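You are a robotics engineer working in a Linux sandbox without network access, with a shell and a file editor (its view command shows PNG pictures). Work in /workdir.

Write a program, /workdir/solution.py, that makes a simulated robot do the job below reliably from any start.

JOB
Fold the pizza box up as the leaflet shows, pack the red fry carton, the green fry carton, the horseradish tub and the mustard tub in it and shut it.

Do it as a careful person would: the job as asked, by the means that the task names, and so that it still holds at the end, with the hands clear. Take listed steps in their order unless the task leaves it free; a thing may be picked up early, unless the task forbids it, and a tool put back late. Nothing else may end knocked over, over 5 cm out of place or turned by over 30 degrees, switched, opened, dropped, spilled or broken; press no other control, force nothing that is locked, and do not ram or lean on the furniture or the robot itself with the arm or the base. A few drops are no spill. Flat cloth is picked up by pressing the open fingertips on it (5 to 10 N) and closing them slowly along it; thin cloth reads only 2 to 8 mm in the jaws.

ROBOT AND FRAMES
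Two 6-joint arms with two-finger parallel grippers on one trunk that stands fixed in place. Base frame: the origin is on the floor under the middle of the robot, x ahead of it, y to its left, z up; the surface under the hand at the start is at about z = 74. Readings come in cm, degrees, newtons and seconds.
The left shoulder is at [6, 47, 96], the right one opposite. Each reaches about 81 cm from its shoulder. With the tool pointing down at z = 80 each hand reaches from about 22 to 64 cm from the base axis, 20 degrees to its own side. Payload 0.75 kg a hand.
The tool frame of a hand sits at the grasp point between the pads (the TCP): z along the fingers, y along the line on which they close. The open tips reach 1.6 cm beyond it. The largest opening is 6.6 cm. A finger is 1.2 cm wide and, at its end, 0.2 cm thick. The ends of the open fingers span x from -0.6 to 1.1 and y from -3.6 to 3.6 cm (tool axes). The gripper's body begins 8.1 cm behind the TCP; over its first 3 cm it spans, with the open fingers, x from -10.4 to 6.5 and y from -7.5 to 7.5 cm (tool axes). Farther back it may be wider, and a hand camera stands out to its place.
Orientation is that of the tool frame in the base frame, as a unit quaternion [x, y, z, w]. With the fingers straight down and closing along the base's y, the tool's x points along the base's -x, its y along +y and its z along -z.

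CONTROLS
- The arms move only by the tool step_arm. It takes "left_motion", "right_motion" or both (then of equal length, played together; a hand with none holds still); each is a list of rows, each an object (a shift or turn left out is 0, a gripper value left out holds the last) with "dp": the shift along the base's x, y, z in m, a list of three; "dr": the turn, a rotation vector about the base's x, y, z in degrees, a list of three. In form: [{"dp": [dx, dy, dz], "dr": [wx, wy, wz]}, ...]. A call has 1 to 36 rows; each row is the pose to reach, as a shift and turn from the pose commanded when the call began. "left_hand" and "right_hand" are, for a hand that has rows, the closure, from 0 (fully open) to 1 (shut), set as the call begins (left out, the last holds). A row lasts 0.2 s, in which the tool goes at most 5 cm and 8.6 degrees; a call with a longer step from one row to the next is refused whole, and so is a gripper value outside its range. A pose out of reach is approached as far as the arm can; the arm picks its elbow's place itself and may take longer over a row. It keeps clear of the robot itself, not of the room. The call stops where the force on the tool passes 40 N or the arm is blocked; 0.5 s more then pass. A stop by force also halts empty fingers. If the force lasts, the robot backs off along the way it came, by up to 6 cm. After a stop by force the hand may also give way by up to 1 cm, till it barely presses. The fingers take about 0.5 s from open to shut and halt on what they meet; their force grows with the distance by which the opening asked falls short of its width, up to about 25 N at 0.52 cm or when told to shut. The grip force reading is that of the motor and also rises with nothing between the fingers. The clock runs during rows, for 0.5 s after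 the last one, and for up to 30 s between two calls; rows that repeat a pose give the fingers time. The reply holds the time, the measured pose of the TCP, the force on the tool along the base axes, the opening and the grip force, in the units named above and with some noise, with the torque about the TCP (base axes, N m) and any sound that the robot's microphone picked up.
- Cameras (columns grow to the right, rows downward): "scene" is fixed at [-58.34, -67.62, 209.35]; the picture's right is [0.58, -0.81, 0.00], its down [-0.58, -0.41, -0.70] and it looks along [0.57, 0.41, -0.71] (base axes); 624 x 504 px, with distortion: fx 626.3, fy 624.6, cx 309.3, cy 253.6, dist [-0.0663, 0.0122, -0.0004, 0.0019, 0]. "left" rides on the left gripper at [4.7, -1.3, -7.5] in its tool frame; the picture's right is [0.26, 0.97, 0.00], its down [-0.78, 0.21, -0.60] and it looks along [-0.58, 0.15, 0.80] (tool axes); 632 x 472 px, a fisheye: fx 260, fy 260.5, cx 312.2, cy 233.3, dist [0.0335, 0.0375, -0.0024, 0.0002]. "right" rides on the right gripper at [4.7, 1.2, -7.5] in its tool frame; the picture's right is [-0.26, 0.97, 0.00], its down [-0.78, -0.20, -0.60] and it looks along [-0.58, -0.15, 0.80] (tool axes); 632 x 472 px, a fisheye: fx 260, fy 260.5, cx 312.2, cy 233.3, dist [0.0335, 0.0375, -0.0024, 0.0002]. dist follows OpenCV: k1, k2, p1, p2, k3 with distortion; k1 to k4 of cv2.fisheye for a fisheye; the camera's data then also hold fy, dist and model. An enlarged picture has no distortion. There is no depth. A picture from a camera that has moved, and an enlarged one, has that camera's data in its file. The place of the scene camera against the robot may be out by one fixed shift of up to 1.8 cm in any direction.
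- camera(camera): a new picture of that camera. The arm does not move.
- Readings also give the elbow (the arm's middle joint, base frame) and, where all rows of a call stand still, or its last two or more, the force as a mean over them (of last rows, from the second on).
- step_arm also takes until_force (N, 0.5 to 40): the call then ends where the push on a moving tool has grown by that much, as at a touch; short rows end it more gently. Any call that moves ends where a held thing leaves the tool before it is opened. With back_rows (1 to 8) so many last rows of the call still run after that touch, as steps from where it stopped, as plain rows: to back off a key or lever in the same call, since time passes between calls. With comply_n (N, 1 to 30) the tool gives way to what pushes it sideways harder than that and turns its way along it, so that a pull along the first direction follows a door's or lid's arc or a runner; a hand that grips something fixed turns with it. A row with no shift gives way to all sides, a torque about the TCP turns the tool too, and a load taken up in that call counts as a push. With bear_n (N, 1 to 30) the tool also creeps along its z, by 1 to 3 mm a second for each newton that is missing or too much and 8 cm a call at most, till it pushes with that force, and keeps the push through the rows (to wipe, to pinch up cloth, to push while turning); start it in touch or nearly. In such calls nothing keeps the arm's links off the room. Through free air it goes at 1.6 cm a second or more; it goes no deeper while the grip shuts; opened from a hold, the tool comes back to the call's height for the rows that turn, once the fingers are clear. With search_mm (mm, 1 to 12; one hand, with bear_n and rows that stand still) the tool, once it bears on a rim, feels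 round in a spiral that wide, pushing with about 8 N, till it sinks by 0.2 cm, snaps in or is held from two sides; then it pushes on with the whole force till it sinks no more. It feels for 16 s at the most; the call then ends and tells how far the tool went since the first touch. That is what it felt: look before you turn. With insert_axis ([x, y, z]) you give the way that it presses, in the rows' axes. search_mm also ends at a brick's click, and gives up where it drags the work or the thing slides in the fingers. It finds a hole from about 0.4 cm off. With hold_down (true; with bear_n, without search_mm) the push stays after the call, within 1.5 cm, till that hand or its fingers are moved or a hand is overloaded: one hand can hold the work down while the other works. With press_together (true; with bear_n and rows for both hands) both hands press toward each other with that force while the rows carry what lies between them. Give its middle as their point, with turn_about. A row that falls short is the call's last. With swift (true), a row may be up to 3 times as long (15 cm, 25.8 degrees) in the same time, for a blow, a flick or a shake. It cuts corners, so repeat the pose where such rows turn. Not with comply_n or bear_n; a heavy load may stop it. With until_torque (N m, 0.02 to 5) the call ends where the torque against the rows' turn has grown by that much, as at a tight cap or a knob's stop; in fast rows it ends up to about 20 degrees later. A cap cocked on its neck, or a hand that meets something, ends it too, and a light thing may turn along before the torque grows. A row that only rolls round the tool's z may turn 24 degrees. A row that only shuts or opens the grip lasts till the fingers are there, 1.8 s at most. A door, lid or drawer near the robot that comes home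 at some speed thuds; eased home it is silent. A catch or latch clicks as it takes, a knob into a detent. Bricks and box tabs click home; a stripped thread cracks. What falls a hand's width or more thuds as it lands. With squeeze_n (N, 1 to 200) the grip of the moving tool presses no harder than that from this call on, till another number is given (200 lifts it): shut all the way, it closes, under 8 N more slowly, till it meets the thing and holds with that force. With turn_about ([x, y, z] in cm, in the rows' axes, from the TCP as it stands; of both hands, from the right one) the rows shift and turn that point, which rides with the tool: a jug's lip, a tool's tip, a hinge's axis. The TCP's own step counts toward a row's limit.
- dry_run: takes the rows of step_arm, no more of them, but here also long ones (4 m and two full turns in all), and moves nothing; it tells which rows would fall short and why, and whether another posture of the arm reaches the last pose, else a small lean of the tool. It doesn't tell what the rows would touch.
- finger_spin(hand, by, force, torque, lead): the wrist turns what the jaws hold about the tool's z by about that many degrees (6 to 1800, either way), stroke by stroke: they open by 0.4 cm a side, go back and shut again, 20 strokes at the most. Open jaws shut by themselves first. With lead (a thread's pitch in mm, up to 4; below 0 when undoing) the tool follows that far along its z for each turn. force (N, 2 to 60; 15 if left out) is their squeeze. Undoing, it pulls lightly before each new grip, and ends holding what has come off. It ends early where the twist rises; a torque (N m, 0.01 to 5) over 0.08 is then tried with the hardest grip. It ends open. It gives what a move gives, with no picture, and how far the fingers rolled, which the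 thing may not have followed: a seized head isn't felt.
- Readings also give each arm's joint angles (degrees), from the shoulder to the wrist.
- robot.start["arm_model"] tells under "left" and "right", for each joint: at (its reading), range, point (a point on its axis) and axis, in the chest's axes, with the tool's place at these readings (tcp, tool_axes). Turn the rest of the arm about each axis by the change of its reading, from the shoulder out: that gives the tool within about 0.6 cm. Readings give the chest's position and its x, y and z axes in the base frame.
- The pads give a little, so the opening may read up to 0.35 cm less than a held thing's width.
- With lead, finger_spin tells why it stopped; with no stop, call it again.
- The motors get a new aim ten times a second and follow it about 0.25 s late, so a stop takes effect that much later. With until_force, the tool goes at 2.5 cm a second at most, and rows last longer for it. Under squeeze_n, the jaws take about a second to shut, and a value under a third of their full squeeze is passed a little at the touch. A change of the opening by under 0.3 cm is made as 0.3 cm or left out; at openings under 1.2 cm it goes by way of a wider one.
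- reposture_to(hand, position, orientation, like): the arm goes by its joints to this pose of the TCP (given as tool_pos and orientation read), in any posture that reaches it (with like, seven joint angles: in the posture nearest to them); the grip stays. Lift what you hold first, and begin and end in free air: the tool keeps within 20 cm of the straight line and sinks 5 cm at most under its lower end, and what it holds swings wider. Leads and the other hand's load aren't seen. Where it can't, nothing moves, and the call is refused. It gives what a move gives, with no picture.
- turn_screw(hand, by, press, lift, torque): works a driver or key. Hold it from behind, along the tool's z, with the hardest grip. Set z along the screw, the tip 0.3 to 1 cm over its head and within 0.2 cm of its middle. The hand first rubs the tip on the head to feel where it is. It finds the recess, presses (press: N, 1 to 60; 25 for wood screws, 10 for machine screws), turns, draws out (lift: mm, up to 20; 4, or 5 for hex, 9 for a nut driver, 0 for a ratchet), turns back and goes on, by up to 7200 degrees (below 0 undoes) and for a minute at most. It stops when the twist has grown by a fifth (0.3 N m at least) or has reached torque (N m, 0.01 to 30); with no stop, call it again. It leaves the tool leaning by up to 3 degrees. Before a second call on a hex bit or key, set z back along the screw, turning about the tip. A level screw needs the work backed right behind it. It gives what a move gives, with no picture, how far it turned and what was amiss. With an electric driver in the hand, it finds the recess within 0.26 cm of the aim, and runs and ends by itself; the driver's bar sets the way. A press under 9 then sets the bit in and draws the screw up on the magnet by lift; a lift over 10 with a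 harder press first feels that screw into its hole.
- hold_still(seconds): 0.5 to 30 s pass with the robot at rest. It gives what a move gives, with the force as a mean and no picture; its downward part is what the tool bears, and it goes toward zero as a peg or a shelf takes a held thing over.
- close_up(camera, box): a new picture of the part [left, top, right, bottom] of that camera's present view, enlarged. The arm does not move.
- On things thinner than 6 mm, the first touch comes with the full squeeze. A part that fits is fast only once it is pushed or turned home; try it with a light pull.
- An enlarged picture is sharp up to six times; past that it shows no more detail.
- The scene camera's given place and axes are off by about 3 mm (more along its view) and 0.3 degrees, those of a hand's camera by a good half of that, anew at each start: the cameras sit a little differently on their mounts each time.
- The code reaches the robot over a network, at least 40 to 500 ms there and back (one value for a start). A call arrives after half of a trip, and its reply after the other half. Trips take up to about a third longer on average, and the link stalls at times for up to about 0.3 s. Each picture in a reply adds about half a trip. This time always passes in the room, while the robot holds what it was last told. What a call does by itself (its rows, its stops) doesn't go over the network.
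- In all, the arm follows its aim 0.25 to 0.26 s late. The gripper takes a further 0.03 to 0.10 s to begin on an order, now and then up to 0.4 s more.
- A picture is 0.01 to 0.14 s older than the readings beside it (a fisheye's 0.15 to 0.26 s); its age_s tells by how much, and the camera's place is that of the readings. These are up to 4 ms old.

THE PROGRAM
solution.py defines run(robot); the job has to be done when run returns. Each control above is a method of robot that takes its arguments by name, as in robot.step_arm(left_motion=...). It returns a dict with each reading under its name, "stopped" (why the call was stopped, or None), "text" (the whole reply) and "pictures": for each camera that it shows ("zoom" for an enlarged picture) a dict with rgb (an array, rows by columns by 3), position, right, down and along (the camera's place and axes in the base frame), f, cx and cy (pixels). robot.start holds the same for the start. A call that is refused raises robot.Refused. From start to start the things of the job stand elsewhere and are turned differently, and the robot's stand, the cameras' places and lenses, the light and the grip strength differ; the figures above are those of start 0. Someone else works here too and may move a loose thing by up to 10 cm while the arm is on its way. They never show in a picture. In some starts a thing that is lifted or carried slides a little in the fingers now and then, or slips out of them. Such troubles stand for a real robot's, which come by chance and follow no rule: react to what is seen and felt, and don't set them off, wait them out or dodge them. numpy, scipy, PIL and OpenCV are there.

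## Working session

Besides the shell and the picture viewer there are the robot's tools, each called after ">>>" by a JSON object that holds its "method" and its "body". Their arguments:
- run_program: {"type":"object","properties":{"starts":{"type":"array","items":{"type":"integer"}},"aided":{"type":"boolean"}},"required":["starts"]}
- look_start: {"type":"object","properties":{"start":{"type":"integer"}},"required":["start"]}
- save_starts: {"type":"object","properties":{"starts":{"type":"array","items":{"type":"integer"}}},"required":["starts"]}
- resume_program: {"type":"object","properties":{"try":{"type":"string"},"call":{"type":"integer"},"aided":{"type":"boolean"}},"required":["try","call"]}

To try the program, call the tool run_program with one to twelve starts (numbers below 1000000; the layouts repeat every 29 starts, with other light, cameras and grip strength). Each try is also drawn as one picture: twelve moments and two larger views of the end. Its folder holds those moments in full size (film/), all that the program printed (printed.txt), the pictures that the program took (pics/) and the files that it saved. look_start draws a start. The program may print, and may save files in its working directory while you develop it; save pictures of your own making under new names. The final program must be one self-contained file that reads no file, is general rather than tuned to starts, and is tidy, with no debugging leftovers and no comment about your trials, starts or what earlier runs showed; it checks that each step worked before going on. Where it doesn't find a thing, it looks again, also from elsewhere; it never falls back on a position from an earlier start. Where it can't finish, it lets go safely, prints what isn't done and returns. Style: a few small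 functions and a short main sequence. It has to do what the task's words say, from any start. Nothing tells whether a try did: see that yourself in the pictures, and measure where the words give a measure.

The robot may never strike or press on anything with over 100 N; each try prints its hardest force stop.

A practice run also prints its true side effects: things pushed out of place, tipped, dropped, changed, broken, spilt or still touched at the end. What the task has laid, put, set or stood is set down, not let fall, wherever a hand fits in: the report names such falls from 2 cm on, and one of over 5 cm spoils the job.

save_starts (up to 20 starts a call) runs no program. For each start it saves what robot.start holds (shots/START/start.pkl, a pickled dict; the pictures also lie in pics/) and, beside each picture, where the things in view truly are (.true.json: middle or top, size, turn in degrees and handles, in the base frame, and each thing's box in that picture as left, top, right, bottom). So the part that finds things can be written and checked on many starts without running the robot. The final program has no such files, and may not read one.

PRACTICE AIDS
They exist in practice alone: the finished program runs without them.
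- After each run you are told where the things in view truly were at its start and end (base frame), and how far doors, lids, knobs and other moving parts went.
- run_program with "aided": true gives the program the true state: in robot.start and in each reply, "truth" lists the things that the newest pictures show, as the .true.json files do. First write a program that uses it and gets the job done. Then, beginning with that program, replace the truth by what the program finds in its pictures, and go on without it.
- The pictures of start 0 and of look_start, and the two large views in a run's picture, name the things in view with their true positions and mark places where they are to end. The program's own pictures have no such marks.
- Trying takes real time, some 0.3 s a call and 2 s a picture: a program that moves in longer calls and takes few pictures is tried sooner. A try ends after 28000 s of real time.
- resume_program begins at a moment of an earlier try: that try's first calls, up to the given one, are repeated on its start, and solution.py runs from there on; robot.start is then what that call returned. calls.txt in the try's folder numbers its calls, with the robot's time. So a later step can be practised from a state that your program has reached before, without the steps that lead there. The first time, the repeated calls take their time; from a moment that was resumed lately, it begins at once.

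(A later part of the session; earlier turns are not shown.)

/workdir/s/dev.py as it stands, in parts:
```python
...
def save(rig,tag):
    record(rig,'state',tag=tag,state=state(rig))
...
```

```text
truly, at the start (base frame, cm): pizza box middle [44.0, 14.4, 74.1], turned 145.0 degrees; red fry carton middle [40.8, -30.6, 75.2], turned -1.0 degrees; pizza box inside top [43.9, 14.3, 74.3], turned 145.0 degrees; green fry carton middle [73.3, -28.1, 75.2], turned -147.0 degrees; horseradish tub middle [61.4, 45.6, 75.3], turned -95.0 degrees; mustard tub middle [42.5, 40.3, 75.3], turned -175.0 degrees; pizza box right front ear middle [41.3, 31.2, 74.1], turned to -0.0 degrees (shut 90.0, open 0.0); pizza box front wall middle [51.0, 24.6, 74.1], turned to -0.0 degrees (shut 90.0, open 0.0); pizza box wall top middle [52.7, 27.0, 74.1], turned to -0.0 degrees (shut 90.0, open 0.0); pizza box inner wall middle [54.4, 29.4, 74.1], turned to -0.0 degrees (shut 90.0, open 0.0); pizza box right side middle [34.3, 21.2, 74.1], turned to 0.0 degrees (shut 90.0, open 0.0); pizza box lid middle [30.2, -5.4, 74.1], turned to 0.0 degrees (shut 90.0, open 0.0); pizza box lid flap middle [23.7, -14.7, 74.1], turned to 0.0 degrees (shut 90.0, open 0.0); pizza box right lid wing middle [21.1, 0.5, 74.1], turned to 0.0 degrees (shut 90.0, open 0.0); pizza box left lid wing middle [38.8, -11.8, 74.1], turned to 0.0 degrees (shut 90.0, open 0.0); pizza box left front ear middle [60.6, 17.8, 74.1], turned to -0.0 degrees (shut 90.0, open 0.0)
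truly, at the end (base frame, cm): pizza box middle [35.6, 3.5, 74.1], turned -174.0 degrees; pizza box inside top [35.6, 3.3, 74.3], turned -174.0 degrees; pizza box wall top middle [34.6, 12.8, 79.5], turned to 80.2 degrees (shut 90.0, open 0.0); blue peg tin middle [47.0, -51.0, 75.5], turned -90.0 degrees; pizza box front wall middle [34.6, 13.1, 76.8], turned to 89.6 degrees (shut 90.0, open 0.0); breaded fry middle [42.3, 56.7, 75.3], turned -93.0 degrees; pizza box inner wall middle [34.7, 12.4, 77.0], turned to 99.0 degrees (shut 90.0, open 0.0); pizza box lid flap middle [34.7, 12.0, 76.6], turned to 85.6 degrees (shut 90.0, open 0.0); breaded fry middle [42.3, 61.9, 75.3], turned -89.0 degrees; clothes peg middle [46.0, -60.5, 74.5], turned -90.0 degrees; pizza box right back ear middle [30.3, -6.4, 76.8], turned to 90.0 degrees (shut 90.0, open 0.0); pizza box back wall middle [36.5, -6.2, 76.8], turned to 87.8 degrees (shut 90.0, open 0.0); breaded fry middle [42.3, 67.1, 75.3], turned -92.0 degrees; pizza box lid middle [35.6, 2.8, 79.1], turned to 94.2 degrees (shut 90.0, open 0.0); pizza box right side middle [26.4, 2.6, 76.8], turned to 89.6 degrees (shut 90.0, open 0.0); pizza box right lid wing middle [27.2, 2.2, 77.0], turned to 98.3 degrees (shut 90.0, open 0.0)
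truly, parts that move: pizza box right front ear turns from 90 (shut) to 0 (open) degrees: -0 at the start, -58.3 to 152.3 on the way, 89.6 at the end; pizza box front wall turns from 90 (shut) to 0 (open) degrees: -0 at the start, -0.2 to 90.5 on the way, 89.6 at the end; pizza box wall top turns from 90 (shut) to 0 (open) degrees: -0 at the start, -0 to 96.5 on the way, 80.2 at the end; pizza box inner wall turns from 90 (shut) to 0 (open) degrees: -0 at the start, -0 to 110.6 on the way, 99 at the end; pizza box right side turns from 90 (shut) to 0 (open) degrees: 0 at the start, 0 to 154.6 on the way, 89.6 at the end; pizza box lid turns from 90 (shut) to 0 (open) degrees: 0 at the start, -9.4 to 94.2 on the way, 94.2 at the end; pizza box lid flap turns from 90 (shut) to 0 (open) degrees: 0 at the start, -21.1 to 117.1 on the way, 85.6 at the end; pizza box right lid wing turns from 90 (shut) to 0 (open) degrees: 0 at the start, -0.1 to 172 on the way, 98.3 at the end

start 342: the program ran to its end; ended at 1066 s after 510 calls; force stops 0; side effects: none; picture: runs/096_start342/film.png
truly, at the start (base frame, cm): pizza box middle [46.6, 18.5, 74.1], turned -173.0 degrees; red fry carton middle [34.1, -27.1, 75.2], turned 51.0 degrees; pizza box inside top [46.6, 18.4, 74.3], turned -173.0 degrees; green fry carton middle [47.9, -28.5, 75.2], turned 21.0 degrees; horseradish tub middle [33.5, 40.8, 75.3], turned -23.0 degrees; mustard tub middle [42.3, 50.4, 75.3], turned 77.0 degrees; pizza box inner wall middle [44.5, 36.7, 74.1], turned to -0.0 degrees (shut 90.0, open 0.0); pizza box wall top middle [44.8, 33.7, 74.1], turned to -0.0 degrees (shut 90.0, open 0.0); pizza box front wall middle [45.2, 30.8, 74.1], turned to -0.0 degrees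 (shut 90.0, open 0.0); pizza box left front ear middle [56.9, 32.1, 74.1], turned to -0.0 degrees (shut 90.0, open 0.0); pizza box right front ear middle [33.4, 29.3, 74.1], turned to -0.0 degrees (shut 90.0, open 0.0); pizza box right lid wing middle [38.8, -7.0, 74.1], turned to 0.0 degrees (shut 90.0, open 0.0); pizza box right back ear middle [36.3, 5.0, 74.1], turned to 0.0 degrees (shut 90.0, open 0.0); breaded fry middle [50.7, 61.7, 75.3], turned -89.0 degrees; breaded fry middle [37.3, 61.7, 75.3], turned -93.0 degrees; pizza box lid middle [49.5, -5.4, 74.1], turned to 0.0 degrees (shut 90.0, open 0.0)
truly, at the end (base frame, cm): pizza box middle [35.9, 4.1, 74.1], turned -173.0 degrees; pizza box inside top [35.9, 4.0, 74.3], turned -173.0 degrees; blue peg tin middle [42.0, -46.0, 75.5], turned -90.0 degrees; pizza box wall top middle [34.7, 13.4, 79.5], turned to 79.6 degrees (shut 90.0, open 0.0); clothes peg middle [41.0, -55.5, 74.5], turned -90.0 degrees; pizza box right front ear middle [28.5, 12.6, 76.8], turned to 89.6 degrees (shut 90.0, open 0.0); pizza box front wall middle [34.7, 13.7, 76.8], turned to 89.6 degrees (shut 90.0, open 0.0); pizza box inner wall middle [34.8, 13.0, 77.0], turned to 99.5 degrees (shut 90.0, open 0.0); pizza box lid flap middle [34.8, 12.6, 76.6], turned to 85.6 degrees (shut 90.0, open 0.0); breaded fry middle [37.3, 61.7, 75.3], turned -93.0 degrees; breaded fry middle [37.3, 66.9, 75.3], turned -89.0 degrees; pizza box right back ear middle [30.9, -5.9, 76.8], turned to 89.8 degrees (shut 90.0, open 0.0); pizza box back wall middle [37.2, -5.5, 76.8], turned to 87.8 degrees (shut 90.0, open 0.0); pizza box lid middle [36.0, 3.4, 79.1], turned to 94.3 degrees (shut 90.0, open 0.0); breaded fry middle [50.7, 61.7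, 75.3], turned -89.0 degrees; pizza box right side middle [26.8, 3.0, 76.8], turned to 89.6 degrees (shut 90.0, open 0.0)
truly, parts that move: pizza box inner wall turns from 90 (shut) to 0 (open) degrees: -0 at the start, -0 to 109.3 on the way, 99.5 at the end; pizza box wall top turns from 90 (shut) to 0 (open) degrees: -0 at the start, -0 to 96.2 on the way, 79.6 at the end; pizza box front wall turns from 90 (shut) to 0 (open) degrees: -0 at the start, -0.2 to 90.5 on the way, 89.6 at the end; pizza box left front ear turns from 90 (shut) to 0 (open) degrees: -0 at the start, -18.2 to 152 on the way, 89.6 at the end; pizza box right front ear turns from 90 (shut) to 0 (open) degrees: -0 at the start, -37.8 to 155.3 on the way, 89.6 at the end; pizza box right lid wing turns from 90 (shut) to 0 (open) degrees: 0 at the start, 0 to 172 on the way, 97.8 at the end; pizza box right back ear turns from 90 (shut) to 0 (open) degrees: 0 at the start, -37.8 to 172 on the way, 89.8 at the end; pizza box lid turns from 90 (shut) to 0 (open) degrees: 0 at the start, -6.6 to 94.3 on the way, 94.3 at the end

start 343: the program ran to its end; ended at 1007 s after 519 calls; force stops 0; side effects: none; picture: runs/096_start343/film.png
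truly, at the start (base frame, cm): pizza box middle [39.2, 9.2, 74.1], turned 168.0 degrees; red fry carton middle [39.9, -34.8, 75.2], turned -78.0 degrees; pizza box inside top [39.2, 9.0, 74.3], turned 168.0 degrees; green fry carton middle [66.7, -32.6, 75.2], turned 164.0 degrees; horseradish tub middle [51.6, 45.3, 75.3], turned 72.0 degrees; mustard tub middle [32.6, 43.8, 75.3], turned -73.0 degrees; pizza box right lid wing middle [23.4, -12.4, 74.1], turned to 0.0 degrees (shut 90.0, open 0.0); pizza box right back ear middle [25.1, -0.2, 74.1], turned to 0.0 degrees (shut 90.0, open 0.0); pizza box right side middle [27.7, 11.7, 74.1], turned to 0.0 degrees (shut 90.0, open 0.0); pizza box lid middle [34.0, -14.4, 74.1], turned to 0.0 degrees (shut 90.0, open 0.0); pizza box back wall middle [36.6, -2.8, 74.1], turned to -0.0 degrees (shut 90.0, open 0.0); pizza box right front ear middle [30.4, 23.7, 74.1], turned to -0.0 degrees (shut 90.0, open 0.0); pizza box front wall middle [41.9, 21.2, 74.1], turned to -0.0 degrees (shut 90.0, open 0.0); pizza box wall top middle [42.5, 24.2, 74.1], turned to -0.0 degrees (shut 90.0, open 0.0); pizza box inner wall middle [43.2, 27.0, 74.1], turned to -0.0 degrees (shut 90.0, open 0.0); pizza box lid flap middle [31.6, -25.4, 74.1], turned to 0.0 degrees (shut 90.0, open 0.0)
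truly, at the end (base frame, cm): pizza box middle [36.3, 4.3, 74.1], turned -175.0 degrees; pizza box inside top [36.3, 4.1, 74.3], turned -175.0 degrees; blue peg tin middle [42.0, -51.0, 75.5], turned -90.0 degrees; breaded fry middle [37.3, 56.7, 75.3], turned -93.0 degrees; pizza box wall top middle [35.4, 13.6, 79.5], turned to 81.3 degrees (shut 90.0, open 0.0); pizza box right front ear middle [29.2, 13.0, 76.8], turned to 89.6 degrees (shut 90.0, open 0.0); pizza box front wall middle [35.4, 13.9, 76.8], turned to 89.5 degrees (shut 90.0, open 0.0); pizza box inner wall middle [35.4, 13.2, 76.9], turned to 97.8 degrees (shut 90.0, open 0.0); pizza box lid flap middle [35.5, 12.7, 76.6], turned to 85.8 degrees (shut 90.0, open 0.0); breaded fry middle [37.3, 61.9, 75.3], turned -89.0 degrees; breaded fry middle [50.7, 56.7, 75.3], turned -89.0 degrees; breaded fry middle [37.3, 67.1, 75.3], turned -92.0 degrees; steel fry tray middle [44.0, 64.5, 74.6], turned -90.0 degrees; pizza box right back ear middle [30.9, -5.6, 76.8], turned to 90.7 degrees (shut 90.0, open 0.0); pizza box right side middle [27.1, 3.4, 76.8], turned to 89.6 degrees (shut 90.0, open 0.0); pizza box lid middle [36.3, 3.6, 79.1], turned to 94.1 degrees (shut 90.0, open 0.0)
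truly, parts that move: pizza box right lid wing turns from 90 (shut) to 0 (open) degrees: 0 at the start, -0.3 to 172 on the way, 97.7 at the end; pizza box right back ear turns from 90 (shut) to 0 (open) degrees: 0 at the start, -54.8 to 172 on the way, 90.7 at the end; pizza box right side turns from 90 (shut) to 0 (open) degrees: 0 at the start, 0 to 153.6 on the way, 89.6 at the end; pizza box lid turns from 90 (shut) to 0 (open) degrees: 0 at the start, -7.5 to 94.1 on the way, 94.1 at the end; pizza box back wall turns from 90 (shut) to 0 (open) degrees: -0 at the start, -0 to 90.8 on the way, 88 at the end; pizza box right front ear turns from 90 (shut) to 0 (open) degrees: -0 at the start, -54.9 to 148.4 on the way, 89.6 at the end; pizza box front wall turns from 90 (shut) to 0 (open) degrees: -0 at the start, -0.2 to 90.5 on the way, 89.5 at the end; pizza box wall top turns from 90 (shut) to 0 (open) degrees: -0 at the start, -0 to 96.8 on the way, 81.3 at the end

start 344: the program ran to its end; ended at 1074 s after 534 calls; force stops 0; side effects: none; picture: runs/096_start344/film.png
truly, at the start (base frame, cm): pizza box middle [49.3, 20.1, 74.1], turned 177.0 degrees; red fry carton middle [36.4, -27.7, 75.2], turned 134.0 degrees; pizza box inside top [49.3, 20.0, 74.3], turned 177.0 degrees; green fry carton middle [59.5, -25.7, 75.2], turned -178.0 degrees; horseradish tub middle [37.5, 51.4, 75.3], turned 24.0 degrees; mustard tub middle [55.2, 47.5, 75.3], turned -26.0 degrees; pizza box right lid wing middle [37.1, -3.6, 74.1], turned to 0.0 degrees (shut 90.0, open 0.0); pizza box right back ear middle [36.8, 8.6, 74.1], turned to 0.0 degrees (shut 90.0, open 0.0); pizza box lid middle [47.9, -3.9, 74.1], turned to 0.0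 degrees (shut 90.0, open 0.0); pizza box back wall middle [48.6, 7.8, 74.1], turned to -0.0 degrees (shut 90.0, open 0.0); pizza box lid flap middle [47.2, -15.3, 74.1], turned to 0.0 degrees (shut 90.0, open 0.0); pizza box right front ear middle [38.3, 33.1, 74.1], turned to -0.0 degrees (shut 90.0, open 0.0); pizza box right side middle [37.5, 20.9, 74.1], turned to 0.0 degrees (shut 90.0, open 0.0); pizza box left lid wing middle [58.6, -4.9, 74.1], turned to 0.0 degrees (shut 90.0, open 0.0); pizza box front wall middle [50.1, 32.5, 74.1], turned to -0.0 degrees (shut 90.0, open 0.0); pizza box wall top middle [50.3, 35.4, 74.1], turned to -0.0 degrees (shut 90.0, open 0.0)
truly, at the end (base frame, cm): pizza box middle [36.3, 3.5, 74.1], turned -172.0 degrees; pizza box inside top [36.3, 3.3, 74.3], turned -172.0 degrees; blue peg tin middle [42.0, -46.0, 75.5], turned -90.0 degrees; clothes peg middle [41.0, -55.5, 74.5], turned -90.0 degrees; pizza box wall top middle [35.0, 12.7, 79.5], turned to 79.7 degrees (shut 90.0, open 0.0); pizza box front wall middle [34.9, 13.1, 76.8], turned to 89.6 degrees (shut 90.0, open 0.0); pizza box right front ear middle [28.8, 11.9, 76.8], turned to 89.6 degrees (shut 90.0, open 0.0); breaded fry middle [37.3, 61.7, 75.3], turned -93.0 degrees; pizza box inner wall middle [35.0, 12.4, 77.0], turned to 99.4 degrees (shut 90.0, open 0.0); pizza box lid flap middle [35.1, 11.9, 76.6], turned to 86.0 degrees (shut 90.0, open 0.0); breaded fry middle [37.3, 66.9, 75.3], turned -89.0 degrees; pizza box right back ear middle [31.5, -6.6, 76.8], turned to 89.5 degrees (shut 90.0, open 0.0); pizza box back wall middle [37.7, -6.2, 76.8], turned to 88.1 degrees (shut 90.0, open 0.0); breaded fry middle [50.7, 61.7, 75.3], turned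 -89.0 degrees; pizza box lid middle [36.4, 2.8, 79.1], turned to 93.9 degrees (shut 90.0, open 0.0); pizza box right side middle [27.2, 2.2, 76.8], turned to 89.6 degrees (shut 90.0, open 0.0)
truly, parts that move: pizza box right lid wing turns from 90 (shut) to 0 (open) degrees: 0 at the start, 0 to 172 on the way, 98 at the end; pizza box right back ear turns from 90 (shut) to 0 (open) degrees: 0 at the start, -27.9 to 172 on the way, 89.5 at the end; pizza box lid turns from 90 (shut) to 0 (open) degrees: 0 at the start, -7.3 to 93.9 on the way, 93.9 at the end; pizza box back wall turns from 90 (shut) to 0 (open) degrees: -0 at the start, -0 to 90.7 on the way, 88.1 at the end; pizza box lid flap turns from 90 (shut) to 0 (open) degrees: 0 at the start, -21.6 to 116.1 on the way, 86 at the end; pizza box right front ear turns from 90 (shut) to 0 (open) degrees: -0 at the start, -27.9 to 156.1 on the way, 89.6 at the end; pizza box right side turns from 90 (shut) to 0 (open) degrees: 0 at the start, 0 to 146.9 on the way, 89.6 at the end; pizza box left lid wing turns from 90 (shut) to 0 (open) degrees: 0 at the start, 0 to 172 on the way, 98.1 at the end

start 345: the program ran to its end; ended at 1141 s after 531 calls; force stops 0; side effects: none; picture: runs/096_start345/film.png
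truly, at the start (base frame, cm): pizza box middle [50.2, 28.3, 74.1], turned 168.0 degrees; red fry carton middle [40.7, -23.5, 75.2], turned -37.0 degrees; pizza box inside top [50.1, 28.1, 74.3], turned 168.0 degrees; green fry carton middle [60.0, -25.6, 75.2], turned -115.0 degrees; horseradish tub middle [32.7, 37.6, 75.3], turned -126.0 degrees; mustard tub middle [34.3, 54.8, 75.3], turned -59.0 degrees; pizza box right lid wing middle [34.6, 6.5, 74.1], turned to 0.0 degrees (shut 90.0, open 0.0); pizza box lid middle [45.2, 4.7, 74.1], turned to 0.0 degrees (shut 90.0, open 0.0); pizza box lid flap middle [42.9, -6.4, 74.1], turned to 0.0 degrees (shut 90.0, open 0.0); pizza box right back ear middle [36.1, 18.7, 74.1], turned to 0.0 degrees (shut 90.0, open 0.0); pizza box back wall middle [47.6, 16.2, 74.1], turned to -0.0 degrees (shut 90.0, open 0.0); pizza box left lid wing middle [55.7, 2.1, 74.1], turned to 0.0 degrees (shut 90.0, open 0.0); pizza box right side middle [38.6, 30.7, 74.1], turned to 0.0 degrees (shut 90.0, open 0.0); pizza box right front ear middle [41.1, 42.7, 74.1], turned to -0.0 degrees (shut 90.0, open 0.0); pizza box front wall middle [52.7, 40.4, 74.1], turned to -0.0 degrees (shut 90.0, open 0.0); pizza box wall top middle [53.3, 43.3, 74.1], turned to -0.0 degrees (shut 90.0, open 0.0)
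truly, at the end (base frame, cm): pizza box middle [35.9, 3.8, 74.1], turned -175.0 degrees; pizza box inside top [35.9, 3.7, 74.3], turned -175.0 degrees; blue peg tin middle [47.0, -41.0, 75.5], turned -90.0 degrees; pizza box wall top middle [35.1, 13.2, 79.5], turned to 80.6 degrees (shut 90.0, open 0.0); clothes peg middle [46.0, -50.5, 74.5], turned -90.0 degrees; pizza box right front ear middle [28.9, 12.6, 76.8], turned to 89.6 degrees (shut 90.0, open 0.0); pizza box front wall middle [35.1, 13.5, 76.8], turned to 89.5 degrees (shut 90.0, open 0.0); pizza box inner wall middle [35.2, 12.8, 77.0], turned to 98.5 degrees (shut 90.0, open 0.0); pizza box lid flap middle [35.2, 12.3, 76.6], turned to 85.6 degrees (shut 90.0, open 0.0); pizza box right back ear middle [30.5, -6.0, 76.8], turned to 90.2 degrees (shut 90.0, open 0.0); breaded fry middle [42.3, 66.7, 75.3], turned -93.0 degrees; pizza box back wall middle [36.8, -5.9, 76.8], turned to 87.8 degrees (shut 90.0, open 0.0); pizza box right side middle [26.8, 3.1, 76.8], turned to 89.6 degrees (shut 90.0, open 0.0); pizza box lid middle [36.0, 3.1, 79.1], turned to 94.2 degrees (shut 90.0, open 0.0); pizza box right lid wing middle [27.6, 2.7, 77.0], turned to 97.9 degrees (shut 90.0, open 0.0); breaded fry middle [42.3, 71.9, 75.3], turned -89.0 degrees
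truly, parts that move: pizza box right lid wing turns from 90 (shut) to 0 (open) degrees: 0 at the start, -0.2 to 172 on the way, 97.9 at the end; pizza box lid turns from 90 (shut) to 0 (open) degrees: 0 at the start, -7 to 94.2 on the way, 94.2 at the end; pizza box lid flap turns from 90 (shut) to 0 (open) degrees: 0 at the start, -19.1 to 114.8 on the way, 85.6 at the end; pizza box right back ear turns from 90 (shut) to 0 (open) degrees: 0 at the start, -53.1 to 172 on the way, 90.2 at the end; pizza box back wall turns from 90 (shut) to 0 (open) degrees: -0 at the start, -0 to 90.7 on the way, 87.8 at the end; pizza box left lid wing turns from 90 (shut) to 0 (open) degrees: 0 at the start, 0 to 172 on the way, 98 at the end; pizza box right side turns from 90 (shut) to 0 (open) degrees: 0 at the start, 0 to 153.1 on the way, 89.6 at the end; pizza box right front ear turns from 90 (shut) to 0 (open) degrees: -0 at the start, -53.1 to 152.7 on the way, 89.6 at the end

start 347: the program ran to its end; ended at 1105 s after 540 calls; force stops 0; side effects: none; picture: runs/096_start347/film.png
truly, at the start (base frame, cm): pizza box middle [47.3, 15.4, 74.1], turned -177.0 degrees; red fry carton middle [34.5, -25.9, 75.2], turned -176.0 degrees; pizza box inside top [47.3, 15.2, 74.3], turned -177.0 degrees; green fry carton middle [63.9, -30.1, 75.2], turned -131.0 degrees; horseradish tub middle [45.5, 42.0, 75.3], turned -28.0 degrees; mustard tub middle [73.0, 40.5, 75.3], turned -66.0 degrees; pizza box wall top middle [46.6, 30.7, 74.1], turned to -0.0 degrees (shut 90.0, open 0.0); pizza box inner wall middle [46.4, 33.6, 74.1], turned to -0.0 degrees (shut 90.0, open 0.0); pizza box front wall middle [46.7, 27.7, 74.1], turned to -0.0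 degrees (shut 90.0, open 0.0); pizza box right front ear middle [34.9, 27.1, 74.1], turned to -0.0 degrees (shut 90.0, open 0.0); pizza box right lid wing middle [37.6, -9.5, 74.1], turned to 0.0 degrees (shut 90.0, open 0.0); pizza box right back ear middle [36.0, 2.6, 74.1], turned to 0.0 degrees (shut 90.0, open 0.0); pizza box left front ear middle [58.5, 28.2, 74.1], turned to -0.0 degrees (shut 90.0, open 0.0); pizza box lid middle [48.4, -8.7, 74.1], turned to 0.0 degrees (shut 90.0, open 0.0); pizza box back wall middle [47.8, 3.1, 74.1], turned to -0.0 degrees (shut 90.0, open 0.0); pizza box right side middle [35.5, 14.9, 74.1], turned to 0.0 degrees (shut 90.0, open 0.0)
truly, at the end (base frame, cm): pizza box middle [35.5, 3.8, 74.1], turned -175.0 degrees; pizza box inside top [35.5, 3.7, 74.3], turned -175.0 degrees; pizza box wall top middle [34.8, 13.2, 79.5], turned to 80.4 degrees (shut 90.0, open 0.0); pizza box right front ear middle [28.5, 12.7, 76.8], turned to 89.6 degrees (shut 90.0, open 0.0); breaded fry middle [42.3, 56.7, 75.3], turned -93.0 degrees; pizza box front wall middle [34.7, 13.5, 76.8], turned to 89.5 degrees (shut 90.0, open 0.0); blue peg tin middle [47.0, -51.0, 75.5], turned -90.0 degrees; pizza box inner wall middle [34.8, 12.8, 77.0], turned to 98.7 degrees (shut 90.0, open 0.0); pizza box lid flap middle [34.8, 12.3, 76.6], turned to 85.6 degrees (shut 90.0, open 0.0); breaded fry middle [42.3, 61.9, 75.3], turned -89.0 degrees; clothes peg middle [46.0, -60.5, 74.5], turned -90.0 degrees; pizza box right back ear middle [30.0, -6.0, 76.8], turned to 89.8 degrees (shut 90.0, open 0.0); pizza box back wall middle [36.3, -5.9, 76.8], turned to 87.8 degrees (shut 90.0, open 0.0); breaded fry middle [42.3, 67.1, 75.3], turned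 -92.0 degrees; pizza box lid middle [35.6, 3.1, 79.1], turned to 94.3 degrees (shut 90.0, open 0.0); pizza box right side middle [26.4, 3.1, 76.8], turned to 89.6 degrees (shut 90.0, open 0.0)
truly, parts that move: pizza box wall top turns from 90 (shut) to 0 (open) degrees: -0 at the start, -0 to 95.6 on the way, 80.4 at the end; pizza box inner wall turns from 90 (shut) to 0 (open) degrees: -0 at the start, -0.1 to 109.8 on the way, 98.7 at the end; pizza box front wall turns from 90 (shut) to 0 (open) degrees: -0 at the start, -0.2 to 90.5 on the way, 89.5 at the end; pizza box right front ear turns from 90 (shut) to 0 (open) degrees: -0 at the start, -46.5 to 156.6 on the way, 89.6 at the end; pizza box right lid wing turns from 90 (shut) to 0 (open) degrees: 0 at the start, -0.5 to 172 on the way, 97.8 at the end; pizza box right back ear turns from 90 (shut) to 0 (open) degrees: 0 at the start, -46.5 to 172 on the way, 89.8 at the end; pizza box left front ear turns from 90 (shut) to 0 (open) degrees: -0 at the start, -21.6 to 151.9 on the way, 89.6 at the end; pizza box lid turns from 90 (shut) to 0 (open) degrees: 0 at the start, -9 to 94.3 on the way, 94.3 at the end
```

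```bash
cd /workdir/runs; cmp ../solution.py 096_start347/solution.py && echo same; wc -c 096_*/printed.txt | tail -13; python3 - <<'E'
from PIL import Image, ImageDraw
import glob,os,re
runs=sorted(glob.glob('096_start*'))
W,H=310,250
im=Image.new('RGB',(W*6,H*4))
for i,r in enumerate(runs):
    z=sorted(glob.glob(r+'/pics/*_zoom.png'),key=lambda f:int(os.path.basename(f).split('_')[0]))
    n=lambda f:int(os.path.basename(f).split('_')[0])
    gaps=[k for k in range(len(z)-1,0,-1) if n(z[k])-n(z[k-1])>=12]
    packed=z[gaps[1]-1] if len(gaps)>1 else z[-2]
    for j,f in enumerate((packed,z[-1])):
        t=Image.open(f).convert('RGB').resize((W,H));ImageDraw.Draw(t).text((3,3),r[9:]+(' end' if j else ' before'),fill=(255,255,0))
        im.paste(t,((i%3*2+j)*W,i//3*H))
im.save('/workdir/my/end.png')
E
```

```text
same
0 096_start283/printed.txt
0 096_start323/printed.txt
0 096_start334/printed.txt
0 096_start335/printed.txt
0 096_start337/printed.txt
0 096_start339/printed.txt
0 096_start341/printed.txt
0 096_start342/printed.txt
0 096_start343/printed.txt
0 096_start344/printed.txt
0 096_start345/printed.txt
0 096_start347/printed.txt
0 total
```

View /workdir/my/end.png

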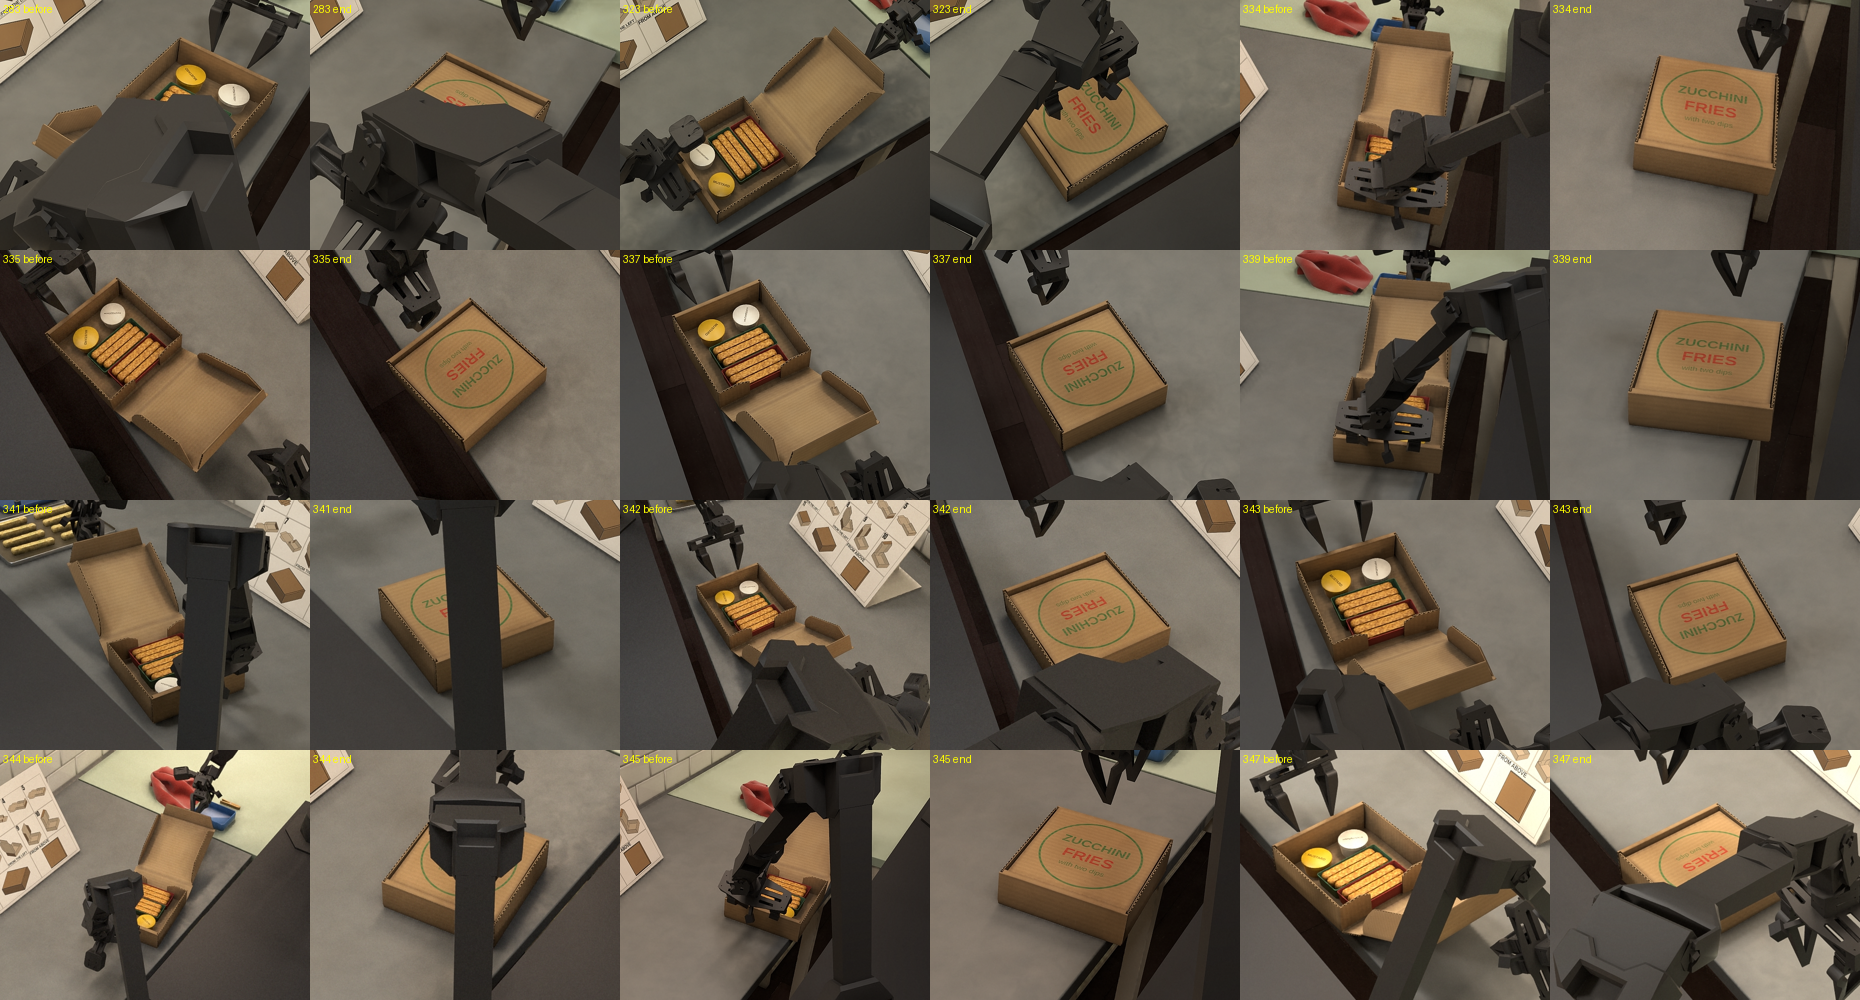

